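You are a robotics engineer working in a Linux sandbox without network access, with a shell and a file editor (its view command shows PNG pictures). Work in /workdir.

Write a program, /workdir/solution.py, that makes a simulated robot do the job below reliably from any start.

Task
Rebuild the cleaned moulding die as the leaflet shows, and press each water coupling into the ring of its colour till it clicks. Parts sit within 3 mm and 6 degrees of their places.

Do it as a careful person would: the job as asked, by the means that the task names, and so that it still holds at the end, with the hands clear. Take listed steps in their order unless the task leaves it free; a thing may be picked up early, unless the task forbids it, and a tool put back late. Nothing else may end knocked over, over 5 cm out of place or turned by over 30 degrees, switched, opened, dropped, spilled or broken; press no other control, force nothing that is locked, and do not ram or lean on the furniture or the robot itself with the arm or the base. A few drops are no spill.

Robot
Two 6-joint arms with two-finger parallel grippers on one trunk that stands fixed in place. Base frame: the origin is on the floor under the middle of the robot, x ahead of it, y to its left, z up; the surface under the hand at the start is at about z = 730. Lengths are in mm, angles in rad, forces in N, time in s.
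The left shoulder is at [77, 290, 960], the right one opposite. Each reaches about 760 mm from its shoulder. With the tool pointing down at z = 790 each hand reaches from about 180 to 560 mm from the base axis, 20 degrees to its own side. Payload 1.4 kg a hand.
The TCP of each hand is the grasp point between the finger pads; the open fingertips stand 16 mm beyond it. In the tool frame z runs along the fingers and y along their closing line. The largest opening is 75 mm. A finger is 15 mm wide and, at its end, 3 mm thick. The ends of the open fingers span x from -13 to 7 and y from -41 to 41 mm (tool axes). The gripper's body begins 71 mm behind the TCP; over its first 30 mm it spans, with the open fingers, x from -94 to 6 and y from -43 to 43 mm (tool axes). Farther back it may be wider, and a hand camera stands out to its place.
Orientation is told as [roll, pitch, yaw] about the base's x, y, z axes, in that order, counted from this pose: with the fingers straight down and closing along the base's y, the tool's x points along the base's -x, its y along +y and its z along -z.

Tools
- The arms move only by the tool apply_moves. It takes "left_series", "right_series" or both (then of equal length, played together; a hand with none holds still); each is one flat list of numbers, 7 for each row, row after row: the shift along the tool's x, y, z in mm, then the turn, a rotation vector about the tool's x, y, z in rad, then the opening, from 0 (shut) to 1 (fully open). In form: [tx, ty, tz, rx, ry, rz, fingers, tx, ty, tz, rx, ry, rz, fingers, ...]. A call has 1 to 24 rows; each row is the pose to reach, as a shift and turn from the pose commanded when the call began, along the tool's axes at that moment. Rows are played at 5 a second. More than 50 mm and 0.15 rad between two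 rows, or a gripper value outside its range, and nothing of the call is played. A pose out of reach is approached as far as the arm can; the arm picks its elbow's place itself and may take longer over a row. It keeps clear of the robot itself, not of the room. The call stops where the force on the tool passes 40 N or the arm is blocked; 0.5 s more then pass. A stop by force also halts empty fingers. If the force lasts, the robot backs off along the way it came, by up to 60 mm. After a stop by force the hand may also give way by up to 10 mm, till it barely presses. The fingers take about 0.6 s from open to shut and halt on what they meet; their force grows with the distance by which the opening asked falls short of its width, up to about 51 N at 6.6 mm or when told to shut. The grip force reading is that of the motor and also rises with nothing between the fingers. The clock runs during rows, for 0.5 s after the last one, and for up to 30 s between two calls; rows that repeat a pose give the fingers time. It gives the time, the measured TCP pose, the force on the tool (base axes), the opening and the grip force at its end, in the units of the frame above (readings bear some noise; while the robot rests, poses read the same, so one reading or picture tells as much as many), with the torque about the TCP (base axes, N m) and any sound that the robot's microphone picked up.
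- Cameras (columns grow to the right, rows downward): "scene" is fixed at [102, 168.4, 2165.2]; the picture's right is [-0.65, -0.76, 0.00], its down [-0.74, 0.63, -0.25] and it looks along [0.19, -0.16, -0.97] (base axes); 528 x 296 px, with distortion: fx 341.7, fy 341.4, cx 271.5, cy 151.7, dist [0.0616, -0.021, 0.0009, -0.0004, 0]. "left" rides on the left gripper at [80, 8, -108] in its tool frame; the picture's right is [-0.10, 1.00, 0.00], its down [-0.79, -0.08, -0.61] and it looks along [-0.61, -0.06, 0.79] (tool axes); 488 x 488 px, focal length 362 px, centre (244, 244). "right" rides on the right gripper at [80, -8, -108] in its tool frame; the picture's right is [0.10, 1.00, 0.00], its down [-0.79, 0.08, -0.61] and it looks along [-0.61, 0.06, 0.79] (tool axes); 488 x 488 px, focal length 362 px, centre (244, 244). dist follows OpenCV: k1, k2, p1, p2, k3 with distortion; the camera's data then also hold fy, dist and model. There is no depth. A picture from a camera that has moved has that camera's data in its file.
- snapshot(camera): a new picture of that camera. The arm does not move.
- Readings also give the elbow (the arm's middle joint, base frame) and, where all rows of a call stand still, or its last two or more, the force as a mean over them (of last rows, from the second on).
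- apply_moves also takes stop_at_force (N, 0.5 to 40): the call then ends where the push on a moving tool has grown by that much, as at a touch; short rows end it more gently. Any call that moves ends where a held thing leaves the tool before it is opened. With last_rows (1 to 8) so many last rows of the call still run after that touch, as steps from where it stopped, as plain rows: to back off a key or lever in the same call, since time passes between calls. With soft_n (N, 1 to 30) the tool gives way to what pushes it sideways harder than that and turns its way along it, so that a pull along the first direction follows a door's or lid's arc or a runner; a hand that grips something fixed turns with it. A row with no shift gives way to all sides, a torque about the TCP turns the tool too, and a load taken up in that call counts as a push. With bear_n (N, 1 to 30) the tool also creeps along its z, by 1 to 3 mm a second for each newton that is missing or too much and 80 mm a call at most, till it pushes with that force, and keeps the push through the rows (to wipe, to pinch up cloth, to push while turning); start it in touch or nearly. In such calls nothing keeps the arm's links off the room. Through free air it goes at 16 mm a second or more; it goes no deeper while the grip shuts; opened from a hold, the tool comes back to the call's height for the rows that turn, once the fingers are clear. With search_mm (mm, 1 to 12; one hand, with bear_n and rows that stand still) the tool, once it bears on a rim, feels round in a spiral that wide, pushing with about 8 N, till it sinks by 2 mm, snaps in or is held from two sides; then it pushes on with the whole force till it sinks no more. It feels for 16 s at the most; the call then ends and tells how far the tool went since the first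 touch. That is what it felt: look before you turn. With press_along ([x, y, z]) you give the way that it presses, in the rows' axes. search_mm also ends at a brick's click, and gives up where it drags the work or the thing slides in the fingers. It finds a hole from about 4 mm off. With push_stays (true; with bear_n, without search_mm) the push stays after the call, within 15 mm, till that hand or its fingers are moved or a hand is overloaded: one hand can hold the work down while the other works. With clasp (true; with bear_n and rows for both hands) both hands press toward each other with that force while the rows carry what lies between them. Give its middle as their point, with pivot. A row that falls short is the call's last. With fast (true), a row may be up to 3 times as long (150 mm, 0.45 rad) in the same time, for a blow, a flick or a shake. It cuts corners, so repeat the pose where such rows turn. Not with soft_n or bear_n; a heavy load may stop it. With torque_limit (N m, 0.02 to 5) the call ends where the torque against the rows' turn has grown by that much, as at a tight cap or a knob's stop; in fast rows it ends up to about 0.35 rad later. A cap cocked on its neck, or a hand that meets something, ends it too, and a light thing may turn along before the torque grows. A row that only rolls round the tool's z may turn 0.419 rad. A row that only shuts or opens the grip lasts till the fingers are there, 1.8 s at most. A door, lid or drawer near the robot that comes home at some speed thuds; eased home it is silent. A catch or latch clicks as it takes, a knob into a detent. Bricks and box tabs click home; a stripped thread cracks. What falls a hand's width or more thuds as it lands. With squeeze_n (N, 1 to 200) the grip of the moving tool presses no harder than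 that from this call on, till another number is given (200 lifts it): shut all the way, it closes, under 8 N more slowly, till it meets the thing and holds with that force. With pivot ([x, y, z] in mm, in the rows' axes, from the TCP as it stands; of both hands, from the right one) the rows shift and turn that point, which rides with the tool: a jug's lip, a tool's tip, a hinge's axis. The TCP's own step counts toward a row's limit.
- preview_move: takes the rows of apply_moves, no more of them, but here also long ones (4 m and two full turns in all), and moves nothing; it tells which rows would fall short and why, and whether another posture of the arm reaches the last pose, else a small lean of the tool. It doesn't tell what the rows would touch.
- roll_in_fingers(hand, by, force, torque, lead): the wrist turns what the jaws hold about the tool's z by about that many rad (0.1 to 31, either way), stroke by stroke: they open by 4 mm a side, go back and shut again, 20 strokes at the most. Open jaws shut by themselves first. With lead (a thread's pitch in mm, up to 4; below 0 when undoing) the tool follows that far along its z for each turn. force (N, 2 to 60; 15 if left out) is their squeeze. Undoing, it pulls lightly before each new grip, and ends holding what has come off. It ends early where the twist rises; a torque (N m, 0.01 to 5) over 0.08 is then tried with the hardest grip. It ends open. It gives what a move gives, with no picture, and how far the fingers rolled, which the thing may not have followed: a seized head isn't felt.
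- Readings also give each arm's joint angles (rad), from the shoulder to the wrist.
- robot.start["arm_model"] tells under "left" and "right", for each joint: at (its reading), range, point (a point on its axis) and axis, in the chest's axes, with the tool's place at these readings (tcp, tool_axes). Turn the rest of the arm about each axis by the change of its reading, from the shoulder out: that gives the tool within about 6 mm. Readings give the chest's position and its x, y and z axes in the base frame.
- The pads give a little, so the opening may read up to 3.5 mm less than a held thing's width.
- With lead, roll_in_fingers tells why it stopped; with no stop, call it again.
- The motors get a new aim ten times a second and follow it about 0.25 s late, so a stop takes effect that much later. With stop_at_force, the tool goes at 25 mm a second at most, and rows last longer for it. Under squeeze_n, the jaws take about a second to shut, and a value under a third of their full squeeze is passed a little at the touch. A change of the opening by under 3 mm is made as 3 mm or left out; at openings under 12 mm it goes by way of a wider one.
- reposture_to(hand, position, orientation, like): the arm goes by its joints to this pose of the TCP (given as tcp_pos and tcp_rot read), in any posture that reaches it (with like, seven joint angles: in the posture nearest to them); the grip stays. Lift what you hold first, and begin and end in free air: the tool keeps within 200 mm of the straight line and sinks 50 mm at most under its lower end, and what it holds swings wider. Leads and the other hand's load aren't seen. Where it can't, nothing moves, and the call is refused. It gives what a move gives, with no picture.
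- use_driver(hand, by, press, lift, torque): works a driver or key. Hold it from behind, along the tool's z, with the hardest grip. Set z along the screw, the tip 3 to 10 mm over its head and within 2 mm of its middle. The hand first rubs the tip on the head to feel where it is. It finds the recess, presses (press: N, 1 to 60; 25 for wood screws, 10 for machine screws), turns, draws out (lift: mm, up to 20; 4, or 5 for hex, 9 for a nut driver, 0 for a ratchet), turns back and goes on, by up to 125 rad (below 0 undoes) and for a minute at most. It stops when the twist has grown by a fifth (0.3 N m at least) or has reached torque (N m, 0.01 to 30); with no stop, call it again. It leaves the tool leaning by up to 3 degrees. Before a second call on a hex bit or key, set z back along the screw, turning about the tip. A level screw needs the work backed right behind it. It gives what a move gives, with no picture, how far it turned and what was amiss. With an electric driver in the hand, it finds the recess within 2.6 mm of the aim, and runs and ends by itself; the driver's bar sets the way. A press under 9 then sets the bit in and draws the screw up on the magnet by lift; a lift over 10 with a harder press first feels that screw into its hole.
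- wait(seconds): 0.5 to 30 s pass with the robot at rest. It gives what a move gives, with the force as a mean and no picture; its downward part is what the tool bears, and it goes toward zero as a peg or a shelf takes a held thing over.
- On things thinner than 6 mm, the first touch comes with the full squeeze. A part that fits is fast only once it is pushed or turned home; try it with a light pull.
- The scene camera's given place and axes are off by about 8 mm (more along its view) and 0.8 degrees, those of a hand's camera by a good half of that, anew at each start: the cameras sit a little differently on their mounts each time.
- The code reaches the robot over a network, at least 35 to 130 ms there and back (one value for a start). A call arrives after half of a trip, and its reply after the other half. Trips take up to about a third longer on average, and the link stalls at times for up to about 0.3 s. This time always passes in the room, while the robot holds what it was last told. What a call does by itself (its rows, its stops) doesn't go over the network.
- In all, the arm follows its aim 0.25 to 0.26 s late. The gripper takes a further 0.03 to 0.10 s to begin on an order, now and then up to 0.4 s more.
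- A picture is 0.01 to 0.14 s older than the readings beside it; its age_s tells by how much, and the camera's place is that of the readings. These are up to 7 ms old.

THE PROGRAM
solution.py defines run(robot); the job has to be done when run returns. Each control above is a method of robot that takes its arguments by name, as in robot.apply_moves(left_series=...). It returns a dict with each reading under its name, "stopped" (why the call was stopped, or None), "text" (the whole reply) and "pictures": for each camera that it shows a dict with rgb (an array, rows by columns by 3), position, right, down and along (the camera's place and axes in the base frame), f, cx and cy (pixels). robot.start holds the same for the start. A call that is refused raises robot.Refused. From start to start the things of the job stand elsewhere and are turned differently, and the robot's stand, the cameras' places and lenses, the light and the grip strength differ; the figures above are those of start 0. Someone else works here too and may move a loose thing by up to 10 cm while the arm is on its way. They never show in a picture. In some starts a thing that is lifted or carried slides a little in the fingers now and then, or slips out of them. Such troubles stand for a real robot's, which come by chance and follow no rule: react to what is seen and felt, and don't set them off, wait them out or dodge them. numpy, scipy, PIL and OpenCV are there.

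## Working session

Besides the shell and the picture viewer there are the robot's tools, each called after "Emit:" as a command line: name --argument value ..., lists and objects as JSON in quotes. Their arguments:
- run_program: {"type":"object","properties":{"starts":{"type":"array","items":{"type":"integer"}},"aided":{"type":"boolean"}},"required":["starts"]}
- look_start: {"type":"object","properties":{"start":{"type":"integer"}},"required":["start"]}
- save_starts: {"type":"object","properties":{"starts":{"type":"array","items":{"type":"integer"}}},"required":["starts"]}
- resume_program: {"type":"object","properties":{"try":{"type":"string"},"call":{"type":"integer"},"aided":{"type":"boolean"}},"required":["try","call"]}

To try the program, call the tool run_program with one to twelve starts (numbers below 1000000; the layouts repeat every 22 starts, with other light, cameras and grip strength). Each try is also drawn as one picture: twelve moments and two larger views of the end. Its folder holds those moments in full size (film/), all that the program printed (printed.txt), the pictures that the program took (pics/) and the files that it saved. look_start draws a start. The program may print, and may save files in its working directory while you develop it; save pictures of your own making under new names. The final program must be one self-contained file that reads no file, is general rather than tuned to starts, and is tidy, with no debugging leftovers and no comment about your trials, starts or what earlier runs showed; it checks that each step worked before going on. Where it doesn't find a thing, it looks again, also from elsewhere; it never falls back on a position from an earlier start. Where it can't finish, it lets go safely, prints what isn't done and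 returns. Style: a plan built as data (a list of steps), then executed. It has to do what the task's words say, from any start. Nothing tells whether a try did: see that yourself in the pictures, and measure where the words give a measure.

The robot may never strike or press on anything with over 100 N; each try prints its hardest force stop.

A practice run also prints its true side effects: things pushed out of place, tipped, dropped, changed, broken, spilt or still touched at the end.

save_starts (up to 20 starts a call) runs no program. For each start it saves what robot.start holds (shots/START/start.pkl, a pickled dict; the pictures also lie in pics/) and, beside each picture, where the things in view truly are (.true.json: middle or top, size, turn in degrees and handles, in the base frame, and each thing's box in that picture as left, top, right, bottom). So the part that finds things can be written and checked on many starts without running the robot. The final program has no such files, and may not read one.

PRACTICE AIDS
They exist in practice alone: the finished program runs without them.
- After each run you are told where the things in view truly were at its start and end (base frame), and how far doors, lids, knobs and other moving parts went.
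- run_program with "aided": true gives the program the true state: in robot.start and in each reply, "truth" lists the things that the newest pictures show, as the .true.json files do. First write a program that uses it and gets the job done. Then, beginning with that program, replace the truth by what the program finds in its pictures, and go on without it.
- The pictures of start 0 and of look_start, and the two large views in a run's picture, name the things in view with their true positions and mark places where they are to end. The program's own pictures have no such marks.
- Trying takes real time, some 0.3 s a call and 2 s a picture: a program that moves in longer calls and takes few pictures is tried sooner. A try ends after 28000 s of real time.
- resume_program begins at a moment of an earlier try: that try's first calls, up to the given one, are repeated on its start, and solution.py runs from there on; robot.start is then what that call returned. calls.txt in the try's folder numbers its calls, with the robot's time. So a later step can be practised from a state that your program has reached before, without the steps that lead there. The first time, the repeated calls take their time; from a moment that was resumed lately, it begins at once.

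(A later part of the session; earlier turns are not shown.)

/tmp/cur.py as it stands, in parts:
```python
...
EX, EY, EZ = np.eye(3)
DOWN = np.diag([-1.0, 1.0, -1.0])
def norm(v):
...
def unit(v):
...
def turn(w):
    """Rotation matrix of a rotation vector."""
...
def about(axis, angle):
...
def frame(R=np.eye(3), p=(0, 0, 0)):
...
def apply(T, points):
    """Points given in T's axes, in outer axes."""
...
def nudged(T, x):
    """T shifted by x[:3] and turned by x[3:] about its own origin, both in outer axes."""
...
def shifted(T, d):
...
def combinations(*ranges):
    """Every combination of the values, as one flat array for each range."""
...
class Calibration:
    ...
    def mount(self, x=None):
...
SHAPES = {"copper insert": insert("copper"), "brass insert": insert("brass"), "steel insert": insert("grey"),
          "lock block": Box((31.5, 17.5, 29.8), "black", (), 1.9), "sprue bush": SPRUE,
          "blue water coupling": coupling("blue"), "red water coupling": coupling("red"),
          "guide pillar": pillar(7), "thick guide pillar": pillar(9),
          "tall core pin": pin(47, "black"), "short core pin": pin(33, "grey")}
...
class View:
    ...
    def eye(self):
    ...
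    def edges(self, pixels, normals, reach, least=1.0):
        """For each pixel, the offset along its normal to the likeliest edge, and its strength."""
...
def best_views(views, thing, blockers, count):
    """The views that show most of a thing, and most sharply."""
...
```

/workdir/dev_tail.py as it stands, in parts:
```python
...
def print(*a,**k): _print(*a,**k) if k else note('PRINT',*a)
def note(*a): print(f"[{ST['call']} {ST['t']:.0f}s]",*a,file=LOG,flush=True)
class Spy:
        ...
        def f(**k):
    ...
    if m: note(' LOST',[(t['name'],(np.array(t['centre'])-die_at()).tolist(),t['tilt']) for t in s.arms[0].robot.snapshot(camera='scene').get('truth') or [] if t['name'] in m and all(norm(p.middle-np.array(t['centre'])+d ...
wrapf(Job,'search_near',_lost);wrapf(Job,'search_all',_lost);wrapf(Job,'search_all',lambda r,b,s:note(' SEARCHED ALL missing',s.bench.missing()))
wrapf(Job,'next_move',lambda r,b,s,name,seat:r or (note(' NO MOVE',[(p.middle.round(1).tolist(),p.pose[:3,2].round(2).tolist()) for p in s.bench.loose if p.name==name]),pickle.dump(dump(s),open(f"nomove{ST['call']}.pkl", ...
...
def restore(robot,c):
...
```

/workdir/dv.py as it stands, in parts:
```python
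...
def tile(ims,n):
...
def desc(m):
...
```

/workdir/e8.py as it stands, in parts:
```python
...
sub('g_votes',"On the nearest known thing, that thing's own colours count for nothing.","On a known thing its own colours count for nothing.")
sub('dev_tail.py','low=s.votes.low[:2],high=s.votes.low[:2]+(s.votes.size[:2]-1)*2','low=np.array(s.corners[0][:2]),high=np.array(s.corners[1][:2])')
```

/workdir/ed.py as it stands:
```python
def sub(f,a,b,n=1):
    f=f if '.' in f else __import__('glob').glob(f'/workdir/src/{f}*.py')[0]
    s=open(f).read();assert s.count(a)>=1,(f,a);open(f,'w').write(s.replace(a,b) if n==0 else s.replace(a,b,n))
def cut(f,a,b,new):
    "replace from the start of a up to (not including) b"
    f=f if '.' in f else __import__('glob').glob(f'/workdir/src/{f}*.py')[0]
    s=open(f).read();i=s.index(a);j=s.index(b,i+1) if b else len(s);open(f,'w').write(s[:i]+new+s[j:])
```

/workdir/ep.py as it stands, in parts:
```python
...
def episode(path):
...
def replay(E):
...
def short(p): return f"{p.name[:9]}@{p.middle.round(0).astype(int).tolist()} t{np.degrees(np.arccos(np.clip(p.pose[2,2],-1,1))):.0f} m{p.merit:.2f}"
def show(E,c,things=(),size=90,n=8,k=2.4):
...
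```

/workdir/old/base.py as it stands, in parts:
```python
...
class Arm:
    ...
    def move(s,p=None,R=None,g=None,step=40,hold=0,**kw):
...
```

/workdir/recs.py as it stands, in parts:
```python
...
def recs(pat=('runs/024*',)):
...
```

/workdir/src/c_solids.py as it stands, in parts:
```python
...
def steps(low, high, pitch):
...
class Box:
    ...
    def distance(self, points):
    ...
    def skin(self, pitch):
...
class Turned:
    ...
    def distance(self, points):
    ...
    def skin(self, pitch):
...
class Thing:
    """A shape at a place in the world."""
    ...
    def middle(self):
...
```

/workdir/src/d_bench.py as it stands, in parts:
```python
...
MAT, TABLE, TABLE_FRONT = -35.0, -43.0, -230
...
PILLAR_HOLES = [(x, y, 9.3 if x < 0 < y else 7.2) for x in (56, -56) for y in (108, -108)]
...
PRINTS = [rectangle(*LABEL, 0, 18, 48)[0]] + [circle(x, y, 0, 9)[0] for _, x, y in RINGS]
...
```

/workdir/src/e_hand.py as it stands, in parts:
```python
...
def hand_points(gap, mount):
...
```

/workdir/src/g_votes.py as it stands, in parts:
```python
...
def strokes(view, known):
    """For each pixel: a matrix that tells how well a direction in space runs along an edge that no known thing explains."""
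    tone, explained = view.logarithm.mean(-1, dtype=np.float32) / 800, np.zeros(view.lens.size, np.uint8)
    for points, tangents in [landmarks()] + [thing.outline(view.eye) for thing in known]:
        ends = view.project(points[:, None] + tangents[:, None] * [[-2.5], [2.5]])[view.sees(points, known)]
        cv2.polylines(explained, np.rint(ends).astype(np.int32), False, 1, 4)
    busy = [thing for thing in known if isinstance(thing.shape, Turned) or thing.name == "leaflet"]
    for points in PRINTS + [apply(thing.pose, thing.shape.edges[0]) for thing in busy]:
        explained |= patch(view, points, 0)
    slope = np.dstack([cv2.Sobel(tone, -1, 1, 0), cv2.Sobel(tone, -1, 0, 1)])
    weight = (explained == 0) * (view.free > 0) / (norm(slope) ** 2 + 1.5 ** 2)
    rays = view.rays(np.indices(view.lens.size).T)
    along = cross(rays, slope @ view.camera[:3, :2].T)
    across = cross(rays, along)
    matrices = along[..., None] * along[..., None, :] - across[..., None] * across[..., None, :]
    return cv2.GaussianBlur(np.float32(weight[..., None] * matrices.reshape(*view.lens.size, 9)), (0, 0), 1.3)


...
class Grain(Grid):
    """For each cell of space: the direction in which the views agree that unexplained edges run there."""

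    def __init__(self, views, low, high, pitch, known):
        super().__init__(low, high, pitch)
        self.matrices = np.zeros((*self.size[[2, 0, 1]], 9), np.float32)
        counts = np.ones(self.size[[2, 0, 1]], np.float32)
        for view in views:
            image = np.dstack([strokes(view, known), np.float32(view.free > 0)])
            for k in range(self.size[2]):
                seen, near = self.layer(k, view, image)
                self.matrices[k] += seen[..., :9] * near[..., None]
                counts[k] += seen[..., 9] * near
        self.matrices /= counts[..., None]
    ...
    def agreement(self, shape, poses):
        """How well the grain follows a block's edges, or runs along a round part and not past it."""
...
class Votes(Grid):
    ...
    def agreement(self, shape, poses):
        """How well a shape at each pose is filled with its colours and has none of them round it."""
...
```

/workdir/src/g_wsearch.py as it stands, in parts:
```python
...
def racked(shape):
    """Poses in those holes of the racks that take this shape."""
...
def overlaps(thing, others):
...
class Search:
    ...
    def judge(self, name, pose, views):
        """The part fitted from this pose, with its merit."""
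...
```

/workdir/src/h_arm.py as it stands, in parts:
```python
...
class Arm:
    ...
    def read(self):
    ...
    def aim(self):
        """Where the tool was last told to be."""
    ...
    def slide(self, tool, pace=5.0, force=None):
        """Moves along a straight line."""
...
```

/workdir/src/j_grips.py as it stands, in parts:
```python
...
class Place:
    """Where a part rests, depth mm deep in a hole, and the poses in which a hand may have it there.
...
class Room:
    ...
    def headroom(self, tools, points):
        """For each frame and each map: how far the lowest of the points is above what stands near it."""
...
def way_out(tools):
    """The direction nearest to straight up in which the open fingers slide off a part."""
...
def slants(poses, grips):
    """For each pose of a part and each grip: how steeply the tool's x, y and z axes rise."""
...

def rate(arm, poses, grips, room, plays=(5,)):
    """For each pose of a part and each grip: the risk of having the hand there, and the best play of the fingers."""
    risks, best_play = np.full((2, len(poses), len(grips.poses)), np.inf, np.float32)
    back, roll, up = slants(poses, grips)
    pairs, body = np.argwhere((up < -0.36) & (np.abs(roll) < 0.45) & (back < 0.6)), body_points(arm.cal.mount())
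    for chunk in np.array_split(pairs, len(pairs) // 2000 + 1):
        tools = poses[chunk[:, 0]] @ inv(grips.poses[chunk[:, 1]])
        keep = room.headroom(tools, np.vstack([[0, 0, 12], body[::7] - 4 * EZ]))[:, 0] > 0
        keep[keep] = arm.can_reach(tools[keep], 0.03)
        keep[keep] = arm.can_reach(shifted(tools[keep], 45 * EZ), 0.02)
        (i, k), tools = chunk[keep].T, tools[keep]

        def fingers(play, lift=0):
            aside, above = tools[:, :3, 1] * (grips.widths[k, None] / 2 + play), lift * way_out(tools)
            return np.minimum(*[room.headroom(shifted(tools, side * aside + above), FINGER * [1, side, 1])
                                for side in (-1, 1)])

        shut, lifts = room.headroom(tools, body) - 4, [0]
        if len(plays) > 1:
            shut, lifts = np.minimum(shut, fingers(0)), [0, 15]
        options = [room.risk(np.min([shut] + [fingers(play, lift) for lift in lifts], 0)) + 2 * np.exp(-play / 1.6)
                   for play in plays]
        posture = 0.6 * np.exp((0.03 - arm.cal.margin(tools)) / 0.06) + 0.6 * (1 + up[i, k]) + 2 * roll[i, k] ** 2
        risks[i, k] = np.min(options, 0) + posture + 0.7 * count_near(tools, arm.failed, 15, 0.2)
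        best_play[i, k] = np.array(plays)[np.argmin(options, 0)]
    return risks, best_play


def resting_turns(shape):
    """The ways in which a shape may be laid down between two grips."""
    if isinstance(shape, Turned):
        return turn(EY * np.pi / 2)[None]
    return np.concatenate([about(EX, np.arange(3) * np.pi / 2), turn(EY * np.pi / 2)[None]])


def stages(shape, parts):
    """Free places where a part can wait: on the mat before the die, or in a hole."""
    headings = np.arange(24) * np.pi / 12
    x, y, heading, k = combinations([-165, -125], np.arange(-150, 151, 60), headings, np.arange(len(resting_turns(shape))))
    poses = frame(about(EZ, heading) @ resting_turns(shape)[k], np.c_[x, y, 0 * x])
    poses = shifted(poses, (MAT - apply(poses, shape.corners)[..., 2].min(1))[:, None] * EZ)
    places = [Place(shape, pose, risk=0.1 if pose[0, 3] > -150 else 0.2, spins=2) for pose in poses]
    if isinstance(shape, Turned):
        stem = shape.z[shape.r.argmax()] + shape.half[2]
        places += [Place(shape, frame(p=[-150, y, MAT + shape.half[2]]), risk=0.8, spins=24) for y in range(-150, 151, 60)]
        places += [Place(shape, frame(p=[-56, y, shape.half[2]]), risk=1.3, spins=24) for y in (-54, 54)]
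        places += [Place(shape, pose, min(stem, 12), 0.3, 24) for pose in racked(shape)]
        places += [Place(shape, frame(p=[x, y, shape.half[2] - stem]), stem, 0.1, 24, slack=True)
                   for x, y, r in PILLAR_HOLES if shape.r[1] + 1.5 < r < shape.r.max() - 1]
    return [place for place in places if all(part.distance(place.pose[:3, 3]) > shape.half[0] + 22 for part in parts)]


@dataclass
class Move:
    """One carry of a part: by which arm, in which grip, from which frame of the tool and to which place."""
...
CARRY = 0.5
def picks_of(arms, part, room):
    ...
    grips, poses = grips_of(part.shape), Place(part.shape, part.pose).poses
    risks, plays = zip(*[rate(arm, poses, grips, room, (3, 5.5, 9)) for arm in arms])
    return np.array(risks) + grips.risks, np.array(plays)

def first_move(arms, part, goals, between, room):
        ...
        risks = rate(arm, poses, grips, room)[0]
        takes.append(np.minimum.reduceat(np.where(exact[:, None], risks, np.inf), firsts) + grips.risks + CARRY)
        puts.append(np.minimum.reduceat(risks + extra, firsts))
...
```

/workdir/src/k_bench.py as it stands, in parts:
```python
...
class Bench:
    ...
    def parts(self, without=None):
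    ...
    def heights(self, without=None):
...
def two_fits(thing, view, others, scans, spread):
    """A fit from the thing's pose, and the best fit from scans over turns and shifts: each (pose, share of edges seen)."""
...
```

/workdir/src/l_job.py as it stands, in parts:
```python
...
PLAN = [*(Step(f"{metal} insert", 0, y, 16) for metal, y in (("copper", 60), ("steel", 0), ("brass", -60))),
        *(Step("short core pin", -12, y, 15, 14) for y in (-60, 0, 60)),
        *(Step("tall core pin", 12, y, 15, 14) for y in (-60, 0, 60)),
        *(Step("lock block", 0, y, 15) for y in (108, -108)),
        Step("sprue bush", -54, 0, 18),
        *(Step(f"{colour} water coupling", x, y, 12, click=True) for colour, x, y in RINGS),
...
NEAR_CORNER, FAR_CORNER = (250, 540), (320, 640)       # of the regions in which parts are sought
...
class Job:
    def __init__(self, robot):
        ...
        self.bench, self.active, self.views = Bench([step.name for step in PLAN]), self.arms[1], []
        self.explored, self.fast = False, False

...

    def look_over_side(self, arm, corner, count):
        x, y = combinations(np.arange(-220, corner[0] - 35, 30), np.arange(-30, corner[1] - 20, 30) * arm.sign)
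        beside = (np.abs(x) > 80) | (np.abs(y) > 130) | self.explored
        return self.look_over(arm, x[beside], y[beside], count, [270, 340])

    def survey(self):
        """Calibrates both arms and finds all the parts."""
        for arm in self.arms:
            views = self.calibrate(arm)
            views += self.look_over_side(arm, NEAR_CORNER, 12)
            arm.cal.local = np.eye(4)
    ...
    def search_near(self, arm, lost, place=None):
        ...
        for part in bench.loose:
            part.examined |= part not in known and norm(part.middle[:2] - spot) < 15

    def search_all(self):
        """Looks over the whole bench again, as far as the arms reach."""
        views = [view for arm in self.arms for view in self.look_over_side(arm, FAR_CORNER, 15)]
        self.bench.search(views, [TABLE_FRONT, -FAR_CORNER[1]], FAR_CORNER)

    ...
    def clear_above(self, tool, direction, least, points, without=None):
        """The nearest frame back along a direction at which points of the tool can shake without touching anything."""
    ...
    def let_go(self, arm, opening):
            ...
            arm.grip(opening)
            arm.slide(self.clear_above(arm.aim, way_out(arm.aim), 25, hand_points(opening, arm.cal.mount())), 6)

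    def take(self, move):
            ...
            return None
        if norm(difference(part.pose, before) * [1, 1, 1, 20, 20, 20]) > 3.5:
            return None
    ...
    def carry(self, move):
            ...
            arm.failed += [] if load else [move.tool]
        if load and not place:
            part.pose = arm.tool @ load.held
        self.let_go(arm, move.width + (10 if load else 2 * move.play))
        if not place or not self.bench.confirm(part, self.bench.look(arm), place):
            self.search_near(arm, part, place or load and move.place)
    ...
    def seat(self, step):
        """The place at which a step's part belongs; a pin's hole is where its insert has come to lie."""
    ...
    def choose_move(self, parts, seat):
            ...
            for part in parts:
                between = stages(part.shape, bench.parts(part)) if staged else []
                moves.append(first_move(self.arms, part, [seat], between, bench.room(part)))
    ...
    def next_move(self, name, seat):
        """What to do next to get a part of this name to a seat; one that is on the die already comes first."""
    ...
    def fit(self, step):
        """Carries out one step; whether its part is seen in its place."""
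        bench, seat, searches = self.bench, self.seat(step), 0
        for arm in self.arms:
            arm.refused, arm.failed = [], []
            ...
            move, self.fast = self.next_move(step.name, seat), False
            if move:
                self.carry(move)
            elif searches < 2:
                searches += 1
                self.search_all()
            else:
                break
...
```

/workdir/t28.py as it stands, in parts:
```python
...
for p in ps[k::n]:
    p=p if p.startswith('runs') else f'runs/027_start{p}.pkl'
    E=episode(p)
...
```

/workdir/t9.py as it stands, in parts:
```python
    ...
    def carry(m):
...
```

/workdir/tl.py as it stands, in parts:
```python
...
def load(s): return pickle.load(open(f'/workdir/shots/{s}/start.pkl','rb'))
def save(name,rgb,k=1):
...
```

View /workdir/v/t.png

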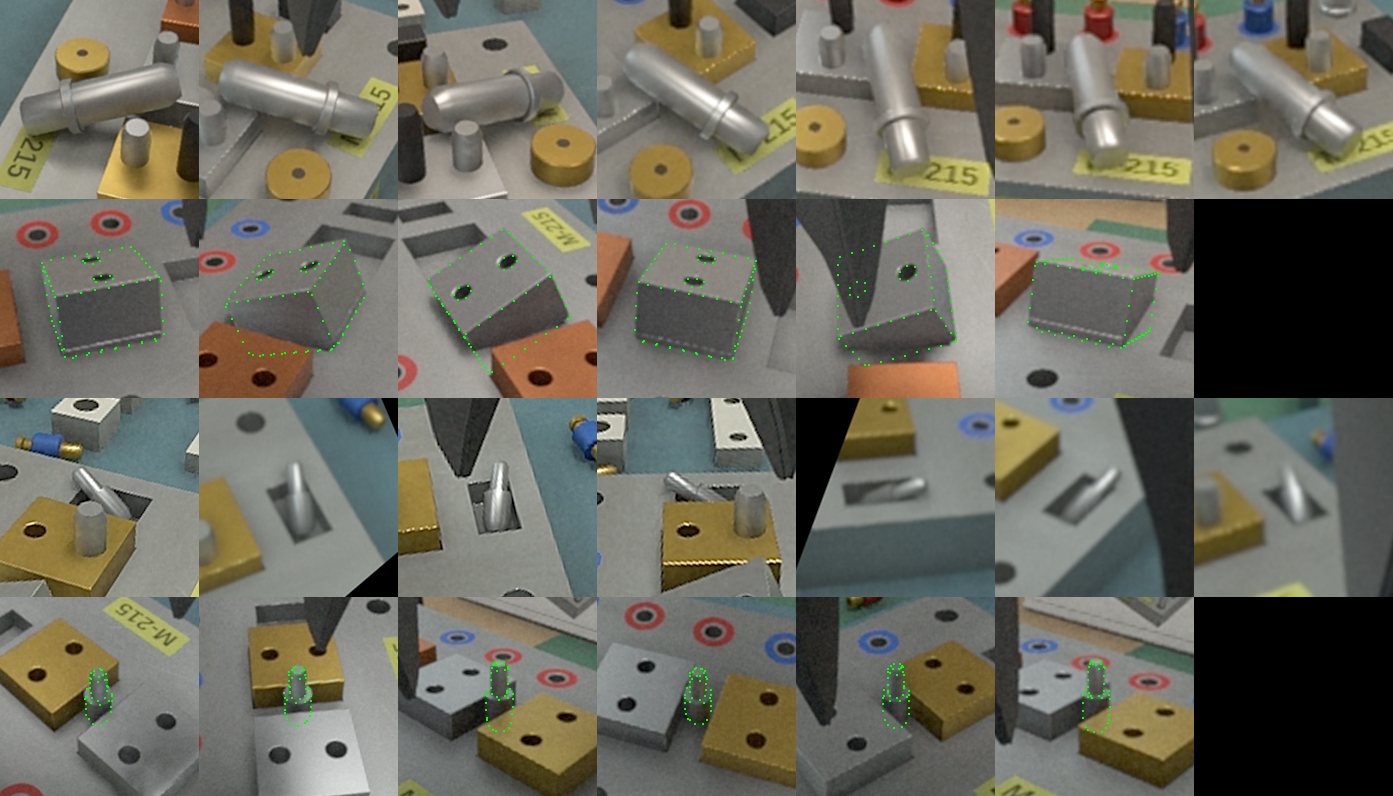

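```bash
cd /workdir; python3 - <<'E'
from ed import *
sub('g_votes','''    """For each cell of space: the direction in which the views agree that unexplained edges run there."""

    def __init__(self, views, low, high, pitch, known):
        super().__init__(low, high, pitch)
''','''    """For each cell round the die and the racks, where grey tells nothing: which way unexplained edges run there."""

    BOUNDS = [-140, -400, MAT], [110, 390, 100]

    def __init__(self, views, low, high, pitch, known):
        super().__init__(np.clip(low, *self.BOUNDS), np.clip(high, *self.BOUNDS), pitch)
''')
sub('g_votes','''    busy = [thing for thing in known if isinstance(thing.shape, Turned) or thing.name == "leaflet"]
    for points in PRINTS + [apply(thing.pose, thing.shape.edges[0]) for thing in busy]:
''','''    busy = [thing for thing in known if isinstance(thing.shape, Turned) or thing.name == "leaflet"]
    for points in PRINTS + [apply(thing.pose, thing.shape.edges[0]) for thing in busy]:
''')
E
ulimit -v 2500000; export OMP_NUM_THREADS=1; (python3 t28.py 0/2 > o1 2>&1 &  python3 t28.py 1/2 > o2 2>&1 &) ; sleep 1; python3 lg.py 027_start26 1297 2200 'align|settled|took True|crept|grip |fit hand|LOST|TEXT' 80
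```

```text
1297 SEARCHED ALL missing ['tallP']
1297 NO MOVE []
1297 RESULT
1297 STEP 9 lock block 0 108 real 1652
1297 TAKE lock block [-104.8 -290 -20.1] up1.00 right risk 1.66 lean -0.26 roll +0.00 w32+9 held [-3 0 8.5] -> [-125 -30 -20.1] 1
1302 fit see 0.67 d [-1.3 -0.6 -0.2] at [-106.1 -290.6 -20.2] ERR [-0.6 1.1 -0.2] tilt 0/0
1322 PRINT right arm: the held thing left the tool
1352 SEARCHED lock block [-121.4 -39 7.4] new [('lock block', [-118.4, -41.7, -25.7], -0.02, 0.71)] missing ['tallP']
1353 TAKE lock block [-104.9 -349.9 -20.1] up1.00 right risk 1.67 lean +0.26 roll +0.00 w18+9 held [1 0 8.5] -> [-125 -150 -20.1] 1
1358 fit see 0.81 d [-0.3 -0.7 -0.1] at [-105.2 -350.6 -20.2] ERR [-0.1 -0.6 -0.2] tilt 1/0
1375 INJECT
1375 PRINT right arm: the held thing left the tool
1400 SEARCHED lock block [-112.6 -209 44.1] new [('lock block', [-170.7, -231.2, -25.8], -0.02, 0.78)] missing ['tallP']
1401 TAKE lock block [-118.4 -41.7 -25.7] up-0.02 right risk 8.12 lean +0.02 roll -0.02 w32+9 held [5 0 11] -> [-125 -30 -26.2] 0
1406 fit see 0.86 d [-0.2 0.2 -0.1] at [-118.6 -41.5 -25.7] ERR [0.4 -0.5 0.3] tilt 91/90
1428 PRINT right arm: the held thing left the tool
1465 SEARCHED lock block [-122.9 -29.2 -11] new [('lock block', [-120.7, -26.5, -25.4], 0.05, 0.75)] missing ['tallP']
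1466 TAKE lock block [-120.7 -26.5 -25.4] up0.05 left risk 6.37 lean -0.53 roll -0.05 w30+9 held [9 0 21] -> [-125 -150 -19.3] 0
1476 fit see 0.69 d [-0.4 0.4 0.1] at [-121.1 -26.1 -25.2] ERR [0.2 0 0.8] tilt 87/90
1499 brought [-125 -150 -19.3] lean +1.05 early 0
1508 fit see 0.64 d [1.4 -2.9 -0.3] at [-123.6 -152.9 -19.6] ERR [4.1 -0.9 -0.6] tilt 90/90
1508 TAKE lock block [-123.6 -152.9 -19.6] up0.00 right risk 4.05 lean -0.00 roll -0.00 w18+9 held [-3 0 6] -> [-125 -150 -19.2] 0
1517 fit see 0.85 d [-1 4.7 0] at [-124.7 -148.2 -19.6] ERR [0.7 0.5 -0.6] tilt 90/90
1517 took
1517 TAKE lock block [-124.7 -148.2 -19.6] up-0.00 right risk 4.05 lean +0.00 roll -0.00 w18+9 held [-3 0 6] -> [-125 -150 -19.2] 0
1520 fit see 0.84 d [-0.2 0.1 0] at [-124.8 -148.2 -19.7] ERR [0.6 0.6 -0.7] tilt 90/90
1541 brought [-125 -150 -19.2] lean -0.00 early 0
1550 fit see 0.85 d [-0.5 -1.4 -0.1] at [-125.5 -151.4 -19.3] ERR [0.6 0.2 -0.3] tilt 90/90
1550 TAKE lock block [-125.5 -151.4 -19.3] up-0.01 right risk 4.05 lean -0.01 roll -0.00 w18+9 held [-3 0 6] -> [-125 -150 -19.2] 0
1555 fit see 0.70 d [-0.5 1 -0.3] at [-126.1 -150.3 -19.6] ERR [0.6 -0.3 -0.6] tilt 90/90
1555 took
1555 TAKE lock block [-126.6 -149.5 -19.7] up-0.01 right risk 4.05 lean -0.01 roll +0.00 w18+9 held [-3 0 6] -> [-125 -150 -19.2] 0
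1559 fit see 0.79 d [0.7 -1.4 -0.2] at [-125.9 -150.8 -19.9] ERR [-0.1 0.2 -0.9] tilt 90/90
1582 brought [-125 -150 -19.2] lean +0.00 early 0
1591 fit see 0.75 d [0.7 1.9 -0.2] at [-124.3 -148.1 -19.5] ERR [0.1 0.3 -0.5] tilt 90/90
1591 TAKE lock block [-124.3 -148.1 -19.5] up0.00 right risk 4.05 lean +0.00 roll +0.00 w18+9 held [-3 0 6] -> [-125 -150 -19.2] 0
1595 fit see 0.73 d [-0.3 0.1 -0.2] at [-124.6 -147.9 -19.7] ERR [0.4 0.5 -0.7] tilt 90/90
1615 brought [-125 -150 -19.2] lean +0.00 early 0
1624 fit see 0.78 d [-0.8 1.1 -0.2] at [-125.8 -148.9 -19.4] ERR [0 -0.2 -0.4] tilt 90/90
1624 TAKE lock block [-125.8 -148.9 -19.4] up0.00 right risk 4.05 lean +0.00 roll +0.00 w18+9 held [-3 0 6] -> [-125 -150 -19.2] 0
1628 fit see 0.77 d [-0.3 0.2 -0.2] at [-126.1 -148.7 -19.7] ERR [0.3 -0.1 -0.7] tilt 90/90
1648 brought [-125 -150 -19.2] lean +0.00 early 0
1657 fit see 0.74 d [1.1 2.8 -0.2] at [-123.9 -147.2 -19.5] ERR [0.6 -0.5 -0.5] tilt 90/90
1657 TAKE lock block [-123.9 -147.2 -19.5] up0.00 right risk 4.05 lean +0.00 roll +0.00 w18+9 held [-3 0 6] -> [-125 -150 -19.2] 0
1661 fit see 0.74 d [0 0.2 -0.2] at [-123.9 -147 -19.7] ERR [0.8 -0.6 -0.7] tilt 90/90
1661 took
1661 TAKE lock block [-124.4 -146.2 -19.8] up-0.01 right risk 4.05 lean -0.01 roll -0.00 w18+9 held [-3 0 6] -> [-125 -150 -19.2] 0
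1665 fit see 0.71 d [0.7 -1.6 -0.2] at [-123.7 -147.7 -20] ERR [-0.1 0.4 -1] tilt 90/90
1665 took
1665 TAKE lock block [-123.2 -148.6 -20] up-0.01 right risk 4.05 lean -0.01 roll +0.00 w18+9 held [-3 0 6] -> [-125 -150 -19.2] 0
1669 fit see 0.76 d [-1 1.8 -0.2] at [-124.1 -146.8 -20.2] ERR [1.1 -0.4 -1.2] tilt 90/90
1689 brought [-125 -150 -19.2] lean -0.00 early 0
1698 fit see 0.77 d [-1 -0.4 -0.2] at [-126 -150.4 -19.5] ERR [0.5 -0.3 -0.5] tilt 90/90
1698 TAKE lock block [-126 -150.4 -19.5] up0.00 left risk 3.02 lean +1.04 roll -0.00 w18+9 held [9 0 21] -> [-125 150 -20.1] 1
1707 fit see 0.89 d [1.5 -3.7 -0.2] at [-124.4 -154.1 -19.7] ERR [3.5 -0.3 -0.7] tilt 90/90
1707 took
1707 TAKE lock block [-124.4 -154.1 -19.7] up0.00 right risk 4.05 lean +0.00 roll +0.00 w18+9 held [-3 0 6] -> [-125 -150 -19.2] 0
1716 fit see 0.71 d [-1.7 4 -0.1] at [-126.2 -150.2 -19.9] ERR [0.8 -0.2 -0.9] tilt 90/90
1716 took
1716 TAKE lock block [-126.2 -150.2 -19.9] up0.00 right risk 4.05 lean +0.00 roll +0.01 w18+9 held [-3 0 6] -> [-125 -150 -19.2] 0
1719 fit see 0.77 d [0 0.1 -0.1] at [-126.2 -150.1 -20] ERR [0.9 -0.3 -1] tilt 90/90
1739 brought [-125 -150 -19.2] lean +0.00 early 0
1748 fit see 0.72 d [-0.8 -0.2 -0.2] at [-125.8 -150.2 -19.5] ERR [-0.2 -0.1 -0.5] tilt 90/90
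1748 TAKE lock block [-125.8 -150.2 -19.5] up0.00 right risk 4.05 lean +0.00 roll +0.00 w18+9 held [-3 0 6] -> [-125 -150 -19.2] 0
1752 fit see 0.76 d [-0.3 0.2 -0.2] at [-126.1 -150 -19.7] ERR [0 0.1 -0.7] tilt 90/90
1773 brought [-125 -150 -19.2] lean +0.00 early 0
1782 fit see 0.72 d [-1.1 0.4 -0.2] at [-126.1 -149.6 -19.5] ERR [0.4 -0.1 -0.5] tilt 90/90
1782 TAKE lock block [-126.1 -149.6 -19.5] up0.00 left risk 3.02 lean +1.05 roll -0.00 w18+9 held [9 0 21] -> [-125 150 -20.1] 1
1791 fit see 0.84 d [1.3 -4.4 -0.2] at [-124.8 -154 -19.7] ERR [4 -1.1 -0.7] tilt 90/90
1791 took
1791 RESULT
1791 STEP 10 lock block 0 -108 real 3637
1791 TAKE lock block [-124.8 -154 -19.7] up0.00 right risk 4.10 lean +0.00 roll -0.00 w18+9 held [-3 0 6] -> [-125 -150 -19.2] 0
1800 fit see 0.75 d [-1.5 4.6 -0.2] at [-126.3 -149.4 -19.8] ERR [0.7 0 -0.8] tilt 90/90
1800 took
1800 TAKE lock block [-126.3 -149.4 -19.8] up0.00 right risk 4.10 lean +0.00 roll +0.01 w18+9 held [-3 0 6] -> [-125 -150 -19.2] 0
1803 fit see 0.72 d [-0.1 0 -0.1] at [-126.4 -149.4 -20] ERR [0.7 0 -1] tilt 90/90
1823 brought [-125 -150 -19.2] lean +0.00 early 0
1832 fit see 0.79 d [-3.1 -0.3 -0.2] at [-128.1 -150.3 -19.4] ERR [-0.2 0.2 -0.4] tilt 90/90
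1832 TAKE lock block [-128.1 -150.3 -19.4] up-0.00 left risk 3.00 lean +1.05 roll -0.01 w18+9 held [9 0 21] -> [-125 -30 -20.1] 1
```

```bash
cd /workdir; grep -h "PRINT" runs/027_start{22,24,25,26,31,33}/log.txt | sed -E 's/^\[[0-9]+ [0-9]+s\] //' | sort | uniq -c | sort -rn; python3 lg.py 027_start31 505 668 'align|settled|took True|crept|grip |fit hand|LOST|TEXT' 40; cat o1 o2 | grep -v "s$" | cut -c1-200
```

```text
     37 PRINT left arm: the held thing left the tool
     35 PRINT right arm: the held thing left the tool
      4 PRINT there is no place for the short core pin as it is held
      2 PRINT the red water coupling does not go in
      2 PRINT right arm: stopped in row 7 (right hand): the held thing left the tool
      2 PRINT right arm: stopped in row 4 (right hand): the held thing left the tool
      2 PRINT left arm: stopped in row 4 (left hand): the held thing left the tool
      1 PRINT something is in the way at the red water coupling
      1 PRINT something is in the way at the guide pillar
      1 PRINT right arm: stopped in row 8 (right hand): the held thing left the tool
      1 PRINT right arm: stopped in row 3 (right hand): the arm was blocked
      1 PRINT right arm: stopped in row 17 (right hand): the held thing left the tool
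      1 PRINT right arm: stopped in row 13 (right hand): the held thing left the tool
      1 PRINT right arm: out of reach
      1 PRINT left arm: stopped in row 8 (left hand): the held thing left the tool
      1 PRINT left arm: stopped in row 7 (left hand): the held thing left the tool
      1 PRINT left arm: stopped in row 5 (left hand): the held thing left the tool
      1 PRINT left arm: stopped in row 16 (left hand): the held thing left the tool
505 RESULT True
505 STEP 4 shortP -12 0 real 545
505 TAKE shortP [1.3 -29.5 16.5] up-1.00 left risk 5.53 lean +1.18 roll +0.00 w7+9 held [13 0 16.7] -> [-125 150 -29] 0
511 fit see 0.72 d [2.7 -0.1 0] at [4 -29.6 16.5] ERR [3 0.2 0.5] tilt 180/180
532 PRINT there is no place for the shortP as it is held
534 PRINT there is no place for the shortP as it is held
536 PRINT there is no place for the shortP as it is held
538 PRINT there is no place for the shortP as it is held
578 SEARCHED shortP [-125.4 152.3 -20.6] new [('shortP', [-127.9, 149.5, -28.8], -0.02, 0.75)] missing ['shortP']
579 TAKE shortP [-127.9 149.5 -28.8] up-0.02 left risk 3.49 lean -0.54 roll +0.00 w12+9 held [0.9 0 13.4] -> [-56 54 16.5] 1
584 fit see 0.61 d [0.1 1 0] at [-127.8 150.4 -28.8] ERR [0.5 -0.1 0.2] tilt 91/90
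617 brought [-56 54 16.5] lean +1.05 early 0
626 fit see 0.66 d [-1.8 -0.7 0.4] at [-57.8 53.3 16.9] ERR [0.8 0 0.9] tilt 0/0
626 TAKE shortP [-57.8 53.3 16.9] up1.00 left risk 0.82 lean -0.00 roll +0.00 w12+9 held [0.5 0 17.5] -> [-11.9 0.1 15.5] 1
632 fit see 0.93 d [-0.7 0 0.1] at [-58.5 53.3 17] ERR [-0.9 0 1] tilt 0/0
658 brought [-11.9 0.1 15.5] lean -0.00 early 0
664 enter [0.5 0.1] depth 13.6 F [-1.6 0.8 2.6]
668 fit see 0.84 d [0.1 -0.1 1.1] at [-11.8 0 16.6] ERR [-0.8 -0.6 1.6] tilt 0/0
668 RESULT True
668 STEP 5 shortP -12 60 real 743
668 NO MOVE []
22/ep2155 30 32s +TRUE thick gui@[-34, -34, 17] t75 m0.61
22/ep202 6 20s +TRUE copper in@[0, 61, 8] t23 m0.96
22/ep2032 29 31s +TRUE thick gui@[-34, -34, 17] t75 m0.62 false guide pil@[-102, 641, -33] t91 m0.42
```

```bash
cd /workdir; cat recs.py; cat > t30.py <<'E'
exec(open('dv.py').read());exec(open('recs.py').read())
rows=[]
for r in recs(['runs/026*','runs/027*']):
    if r['tag']!='see' or not r['t'] or r['share']<.45: continue
    v=r['view'];P=r['prior'];el=unit(v.eye-P[:3,3])[2]
    if el>.5 or abs(P[0,3])<70 and abs(P[1,3])<125 and P[2,3]<P[2,3]*0+SHAPES[r['name']].half[2]-3: continue
    sh=SHAPES[r['name']];tr=np.array(r['t']['centre'])-r['die'];h=unit((P[:3,3]-v.eye)*[1,1,0])
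    if norm(tr-P[:3,3])>9: continue
    upright=isinstance(sh,Turned) and P[2,2]>.995;x,y=combinations(steps(-7,7,1),steps(-7,7,1));sc=[(about(EZ,[0] if upright else steps(-.3,.3,.075)),np.c_[x,y,0*x])]
    row=[el,(P[:3,3]-tr)@h]
    for sz in (.4,.3/max(el,.12),.6/max(el,.2)):
        near,far=two_fits(Thing(sh,P),v,[],sc,[4,4,sz,.012,.012,.1])
        row+=[(near[0][:3,3]-tr)@h,(far[0][:3,3]-tr)@h,near[1],far[1]]
    rows.append(row)
A=np.array(rows);np.save('cache/graze.npy',A)
for lo,hi in ((-1,.2),(.2,.35),(.35,.5)):
    B=A[(A[:,0]>lo)&(A[:,0]<=hi)];rms=lambda e:f'{np.sqrt(np.mean(e**2)):.2f}/{np.abs(e).max():.1f}';o=[]
    for k in (2,6,10):
        for m in (0,.05): o.append(rms(np.where(B[:,k+3]>np.maximum(B[:,k+2]+m,.55),B[:,k+1],B[:,k])))
    print(lo,hi,len(B),'prior',rms(B[:,1]),*o)
E
ulimit -v 2500000; export OMP_NUM_THREADS=1; timeout 550 python3 t30.py
```

```text
from PIL import Image
import json,collections,os
LENS=Lens(dict(f=361.6,cx=244,cy=244,rgb=np.zeros((488,488,3))))
def recs(pat=('runs/024*',)):
    for d in sorted(sum([_g.glob(p) for p in pat],[])):
        try: R=pickle.load(open(d+'/recs.pkl','rb'))
        except Exception as e: continue
        C=[int(l.split()[0]) for l in open(d+'/calls.txt') if 'snapshot' in l]
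        F=sorted((p for p in _g.glob(d+'/pics/*.png') if '/000_' not in p),key=lambda p:int(p.split('/')[-1].split('_')[0]))
        M=dict(zip(C,F)) if len(C)==len(F) else {}
        for r in R:
            p=M.get(r['pic'],'none')
            if not os.path.exists(p): continue
            j=json.load(open(p[:-3]+'json'));L=Lens(dict(f=j.get('f',361.6),cx=244,cy=244,rgb=np.zeros((488,488,3))))
            r=dict(r);r['dir']=d;r['path']=p;r['view']=View(np.array(Image.open(p).convert('RGB')),L,r['camera'],L.free(r['mount'],r['gap'],r['tag']=='hand'))
            W=r['tool']@r['fit'] if r['tag']=='hand' else r['fit'];r['W']=W
            T=[(norm(np.array(t['centre'])-r['die']-W[:3,3]),i) for i,t in enumerate(r['truth'] or []) if t['name']==r['name']]
            r['err']=min(T)[0] if T else 999;r['t']=r['truth'][min(T)[1]] if T else None
            yield r
-1 0.2 14 prior 2.41/6.5 2.76/4.5 2.78/4.7 4.06/6.6 4.08/6.6 4.11/6.8 4.13/6.8
0.2 0.35 15 prior 0.98/2.6 2.33/5.6 2.28/5.6 2.45/5.5 2.45/5.5 2.47/5.5 2.48/5.5
0.35 0.5 9 prior 1.39/3.7 0.91/1.8 0.90/1.6 0.90/1.6 0.93/1.6 0.98/1.5 1.06/1.7
```

```bash
cd /workdir; cat > e9.py <<'E'
from ed import *
cut('j_grips','def stages(shape, parts):','@dataclass\nclass Move','''def laid(shape, turns, xs, ys, z, risk, spins=2):
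    """Places on a level face, for each of the turns and spots."""
    k, x, y = combinations(np.arange(len(turns)), xs, ys)
    poses = frame(turns[k], np.c_[x, y, z - (shape.corners @ turns[:, 2].T).min(0)[k]])
    return [Place(shape, pose, risk=risk + 0.1 * (pose[0, 3] < -150), spins=spins) for pose in poses]


def stages(shape, parts, used=()):
    """Free places where a part can wait: on the mat before the die, on the die or in a hole.

    A spot that has been used before without success counts as riskier.
    """
    headings, row = about(EZ, np.arange(24) * np.pi / 12), np.arange(-150, 151, 60)
    if isinstance(shape, Box):
        turns = np.concatenate([headings @ R for R in [*about(EX, np.arange(3) * np.pi / 2), turn(EY * np.pi / 2)]])
        places = laid(shape, turns, [-165, -125], row, MAT, 0.1) + laid(shape, turns, [-54], [-54, 54], 0, 0.5)
    else:
        stem, upright = shape.z[shape.r.argmax()] + shape.half[2], np.eye(3)[None]
        places = laid(shape, headings @ turn(EY * np.pi / 2), [-165, -125], row, MAT, 0.1)
        places += laid(shape, upright, [-150], row, MAT, 0.8, 24) + laid(shape, upright, [-56], [-54, 54], 0, 1.3, 24)
        places += [Place(shape, pose, min(stem, 12), 0.3, 24) for pose in racked(shape)]
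        places += [Place(shape, frame(p=[x, y, shape.half[2] - stem]), stem, 0.1, 24, slack=True)
                   for x, y, r in PILLAR_HOLES if shape.r[1] + 1.5 < r < shape.r.max() - 1]
    for place in places:
        place.risks += 0.4 * sum(norm(other.pose[:3, 3] - place.pose[:3, 3]) < 20 for other in used)
    return [place for place in places if all(part.distance(place.pose[:3, 3]) > shape.half[0] + 22 for part in parts)]


''')
cut('j_grips','def resting_turns(shape):','def laid(','')
sub('l_job','self.explored, self.fast = False, False','self.explored, self.fast, self.used = False, False, []')
sub('l_job','between = stages(part.shape, bench.parts(part)) if staged','between = stages(part.shape, bench.parts(part), self.used) if staged')
sub('l_job','''        for arm in self.arms:
            arm.refused, arm.failed = [], []
''','''        self.used = []
        for arm in self.arms:
            arm.refused, arm.failed = [], []
''')
sub('l_job','''            if move:
                self.carry(move)
''','''            if move:
                self.carry(move)
                self.used.append(move.place)
''')
sub('l_job','[1, 1, 1, 20, 20, 20]) > 3.5:','[1, 1, 1, 20, 20, 20]) > 3.5 + 0.5 * len(self.used):')
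sub('l_job','''        if load and not place:
            part.pose = arm.tool @ load.held
''','''        if load and not place:
            fall = self.heights(part).headroom(apply(arm.tool @ load.held, part.shape.skin(3.0)))
            part.pose = shifted(arm.tool @ load.held, -max(fall, 0) * EZ)
''')
sub('l_job','''            arm.slide(self.clear_above(arm.aim, way_out(arm.aim), 25, hand_points(opening, arm.cal.mount())), 6)
''','''            least = np.clip(85 - arm.aim[2, 3], 0, 25)
            arm.slide(self.clear_above(arm.aim, way_out(arm.aim), least, hand_points(opening, arm.cal.mount())), 6)
''')
sub('l_job','''            part.examined |= part not in known and norm(part.middle[:2] - spot) < 15
''','''            part.examined |= part not in known and norm(part.middle[:2] - spot) < 15
        if len(bench.loose) <= len(known):
            self.search_all([270, 340])
''')
sub('l_job','''    def search_all(self):
        """Looks over the whole bench again, as far as the arms reach."""
        views = [view for arm in self.arms for view in self.look_over_side(arm, FAR_CORNER, 15)]
''','''    def search_all(self, distances):
        """Looks over the whole bench again, as far as the arms reach."""
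        views = [view for arm in self.arms for view in self.look_over_side(arm, FAR_CORNER, 15, distances)]
''')
sub('l_job','def look_over_side(self, arm, corner, count):','def look_over_side(self, arm, corner, count, distances):')
sub('l_job','y[beside], count, [270, 340])','y[beside], count, distances)')
sub('l_job','NEAR_CORNER, 12)','NEAR_CORNER, 12, [270, 340])')
sub('l_job','''            elif searches < 2:
                searches += 1
                self.search_all()
''','''            elif searches:
                self.search_all(searches.pop())
''')
sub('l_job','self.seat(step), 0\n','self.seat(step), [[210, 250], [240, 300]]\n')
sub('dev_tail.py',"lambda r,b,s:note(' SEARCHED ALL","lambda r,b,s,*a:note(' SEARCHED ALL")
E
python3 e9.py; grep -n "resting_turns" src/*.py t9.py
cat > t31.py <<'E'
exec(open('dv.py').read())
rng=np.random.default_rng(int(sys.argv[1]))
for ck,name,st in (('026_start29/ck10_*','lock block',10),('026_start27/ck1_*','steel insert',1)):
  for R in (turn(EX*np.pi/2),turn(EY*np.pi/2),DOWN):
    job=restore(_g.glob('runs/'+ck)[0]);part=[p for p in job.bench.loose if p.name==name][0];R=about(EZ,rng.uniform(0,6.28))@R
    part.pose=frame(R,[rng.uniform(-180,-120),rng.uniform(-140,140),MAT-(part.shape.corners@R[2]).min()]);o=[];t=time.process_time()
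    for _ in range(6):
        m=job.next_move(name,job.seat(PLAN[st]))
        if not m: o.append('NONE');break
        o.append(desc(m));m.part.pose=nudged(m.place.pose,np.r_[rng.normal(0,1,2),0,0,0,rng.normal(0,.03)]*(not m.place.tight));job.used.append(m.place)
        if m.place.tight: break
    print(name,R[2].round(),f'{time.process_time()-t:.0f}s',*['\n   '+x for x in o],flush=True)
E
ulimit -v 2500000; export OMP_NUM_THREADS=1; timeout 570 python3 t31.py 1; cat o1 o2 | grep -v "s$" | cut -c1-200
```

```text
lock block [0. 1. 0.] 40s 
   r r3.51 lean-0.00 roll+0.00 w30+9 ->[-125, 30, -26]_ 
   l r2.47 lean-0.52 roll+0.00 w32+9 ->[-125, -150, -20]^ 
   r r0.82 lean+0.26 roll+0.00 w18+9 ->[0, -108, 0]^
lock block [-1.  0.  0.] 18s 
   l r2.55 lean+1.05 roll+0.00 w18+9 ->[-125, 30, -20]^ 
   r r0.82 lean+0.26 roll+0.00 w18+9 ->[0, -108, 0]^
lock block [ 0.  0. -1.] 56s 
   l r5.00 lean-0.26 roll+0.00 w18+9 ->[-125, -30, -20]_ 
   l r4.11 lean+1.05 roll+0.00 w32+9 ->[-125, 150, -26]_ 
   l r2.47 lean-0.52 roll+0.00 w32+9 ->[-125, -150, -20]^ 
   r r0.82 lean+0.26 roll+0.00 w18+9 ->[0, -108, 0]^
steel insert [0. 1. 0.] 31s 
   r r3.52 lean-0.26 roll+0.00 w30+9 ->[-125, 150, -13]_ 
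   l r2.40 lean-0.52 roll+0.00 w44+9 ->[-54, -54, 15]^ 
   r r0.76 lean-0.00 roll+0.00 w44+9 ->[0, 0, -1]^
steel insert [-1.  0.  0.] 27s 
   l r3.53 lean-0.26 roll-0.00 w30+9 ->[-54, -54, 22]_ 
   l r2.02 lean+1.05 roll+0.00 w44+9 ->[-125, 150, -20]^ 
   r r0.76 lean-0.00 roll+0.00 w44+9 ->[0, 0, -1]^
steel insert [ 0.  0. -1.] 45s 
   l r4.97 lean-0.26 roll+0.00 w44+9 ->[-125, 150, -20]_ 
   l r4.06 lean-0.52 roll-0.00 w44+9 ->[-54, -54, 22]_ 
   r r2.41 lean+1.05 roll+0.00 w44+9 ->[-125, -150, -20]^ 
   r r0.76 lean-0.00 roll+0.00 w44+9 ->[0, 0, -1]^
22/ep2155 30 32s +TRUE thick gui@[-34, -34, 17] t75 m0.61
24/ep1988 6 36s =weak thick gui@[-68, 64, 12] t94 m0.51
24/ep2289 6 40s -GONE guide pil@[13, -91, 16] t107 m0.00 MISS guide pil[13.0, -91.0, 16.0]t107
25/ep792 9 16s =weak short cor@[-12, 0, 15] t0 m0.50
25/ep2874 30 34s =weak thick gui@[40, 23, 12] t93 m0.57
26/ep1465 9 23s +TRUE lock bloc@[-122, -26, -26] t91 m0.77 -GONE lock bloc@[-121, -27, -25] t87 m0.00 false tall core@[28, -149, -24] t91 m0.43
30/ep268 6 13s +TRUE steel ins@[1, 0, 5] t23 m0.74
22/ep202 6 20s +TRUE copper in@[0, 61, 8] t23 m0.96
22/ep2032 29 31s +TRUE thick gui@[-34, -34, 17] t75 m0.62 false guide pil@[-102, 641, -33] t91 m0.42
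22/ep2220 7 16s -GONE thick gui@[-34, -34, 17] t76 m0.00 MISS thick gui[-35.0, -34.0, 17.0]t75
25/ep690 9 20s =weak short cor@[-11, -60, 15] t0 m0.55
26/ep383 6 27s =weak red water@[61, -168, -26] t93 m0.54
26/ep686 6 17s =weak short cor@[-123, 99, -29] t92 m0.58
26/ep1023 6 20s =weak tall core@[12, -60, 22] t0 m0.58
```

```bash
cd /workdir; python3 - <<'E'
from ed import *
sub('j_grips','[-54], [-54, 54], 0, 0.5)','[-54], [-54, 54], 0, 0.15)')
sub('j_grips','''def rate(arm,''','''def taking(poses, grips):
    """What taking a part adds to the risk; a strongly leaning hand's camera sees it badly."""
    return grips.risks + 1.5 * np.maximum(slants(poses, grips)[2] + 0.8, 0)


def rate(arm,''')
sub('j_grips','return np.array(risks) + grips.risks, np.array(plays)','return np.array(risks) + taking(poses, grips), np.array(plays)')
sub('j_grips','np.where(exact[:, None], risks, np.inf), firsts) + grips.risks + CARRY)','np.where(exact[:, None], risks + taking(poses, grips), np.inf), firsts) + CARRY)')
E
cat > t29.py <<'E'
exec(open('ep.py').read())
ims=[]
for a in sys.argv[1:]:
    p,*c=a.split(',');c=list(map(float,c))
    E=episode(f'runs/027_start{p}.pkl');Q,F=replay(E)
    R=sorted([r for r in Q.rivals if norm(r.middle-c)<25],key=lambda r:-r.merit);print(p,[short(f) for f in F],len(R),[short(r) for r in R[:4]])
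    old=[f for f in E['found'] if norm(f.middle-c)<6]
    for o in old: print('  old pose: clues',[round(float(k.agreement(o.shape,o.pose)),2) for k in Q.clues],short(Q.judge(o.name,o.pose,best_views(Q.views,o,Q.known,7))),'overlap',overlaps(o,Q.solid),'headroom',Q.narrowed.headroom(apply(o.pose,o.shape.skin(3.))))
    ims+=show(E,c,R[:1],size=90,n=7,k=2.2)
save('t',tile(ims,7))
E
ulimit -v 2500000; export OMP_NUM_THREADS=1; python3 t29.py 24/ep2289,13,-91,16 22/ep2220,-34,-34,17 24/ep1988,-68,64,12
```

```text
24/ep2289 [] 9 ['guide pil@[21, -91, 25] t59 m0.23', 'blue wate@[-2, -87, 16] t56 m0.22', 'blue wate@[18, -91, 14] t74 m0.21', 'guide pil@[20, -90, 16] t107 m0.20']
  old pose: clues [0.0, 0.09] guide pil@[13, -91, 16] t107 m0.55 overlap False headroom 0.0
22/ep2220 ['guide pil@[-52, -147, 1] t0 m0.83'] 7 ['guide pil@[-35, -41, 26] t60 m0.34', 'thick gui@[-35, -42, 26] t58 m0.33', 'thick gui@[-37, -34, 26] t57 m0.30', 'thick gui@[-46, -32, 36] t20 m0.26']
  old pose: clues [0.0, 0.06] thick gui@[-34, -34, 17] t76 m0.58 overlap False headroom 0.1187308951279924
24/ep1988 ['thick gui@[-68, 64, 12] t94 m0.51'] 35 ['thick gui@[-68, 64, 12] t94 m0.51', 'guide pil@[-70, 64, 12] t91 m0.39', 'guide pil@[-70, 64, 10] t91 m0.37', 'thick gui@[-71, 64, 12] t90 m0.33']
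  old pose: clues [0.05, 0.05] thick gui@[-68, 64, 12] t94 m0.49 overlap False headroom 0.0
```

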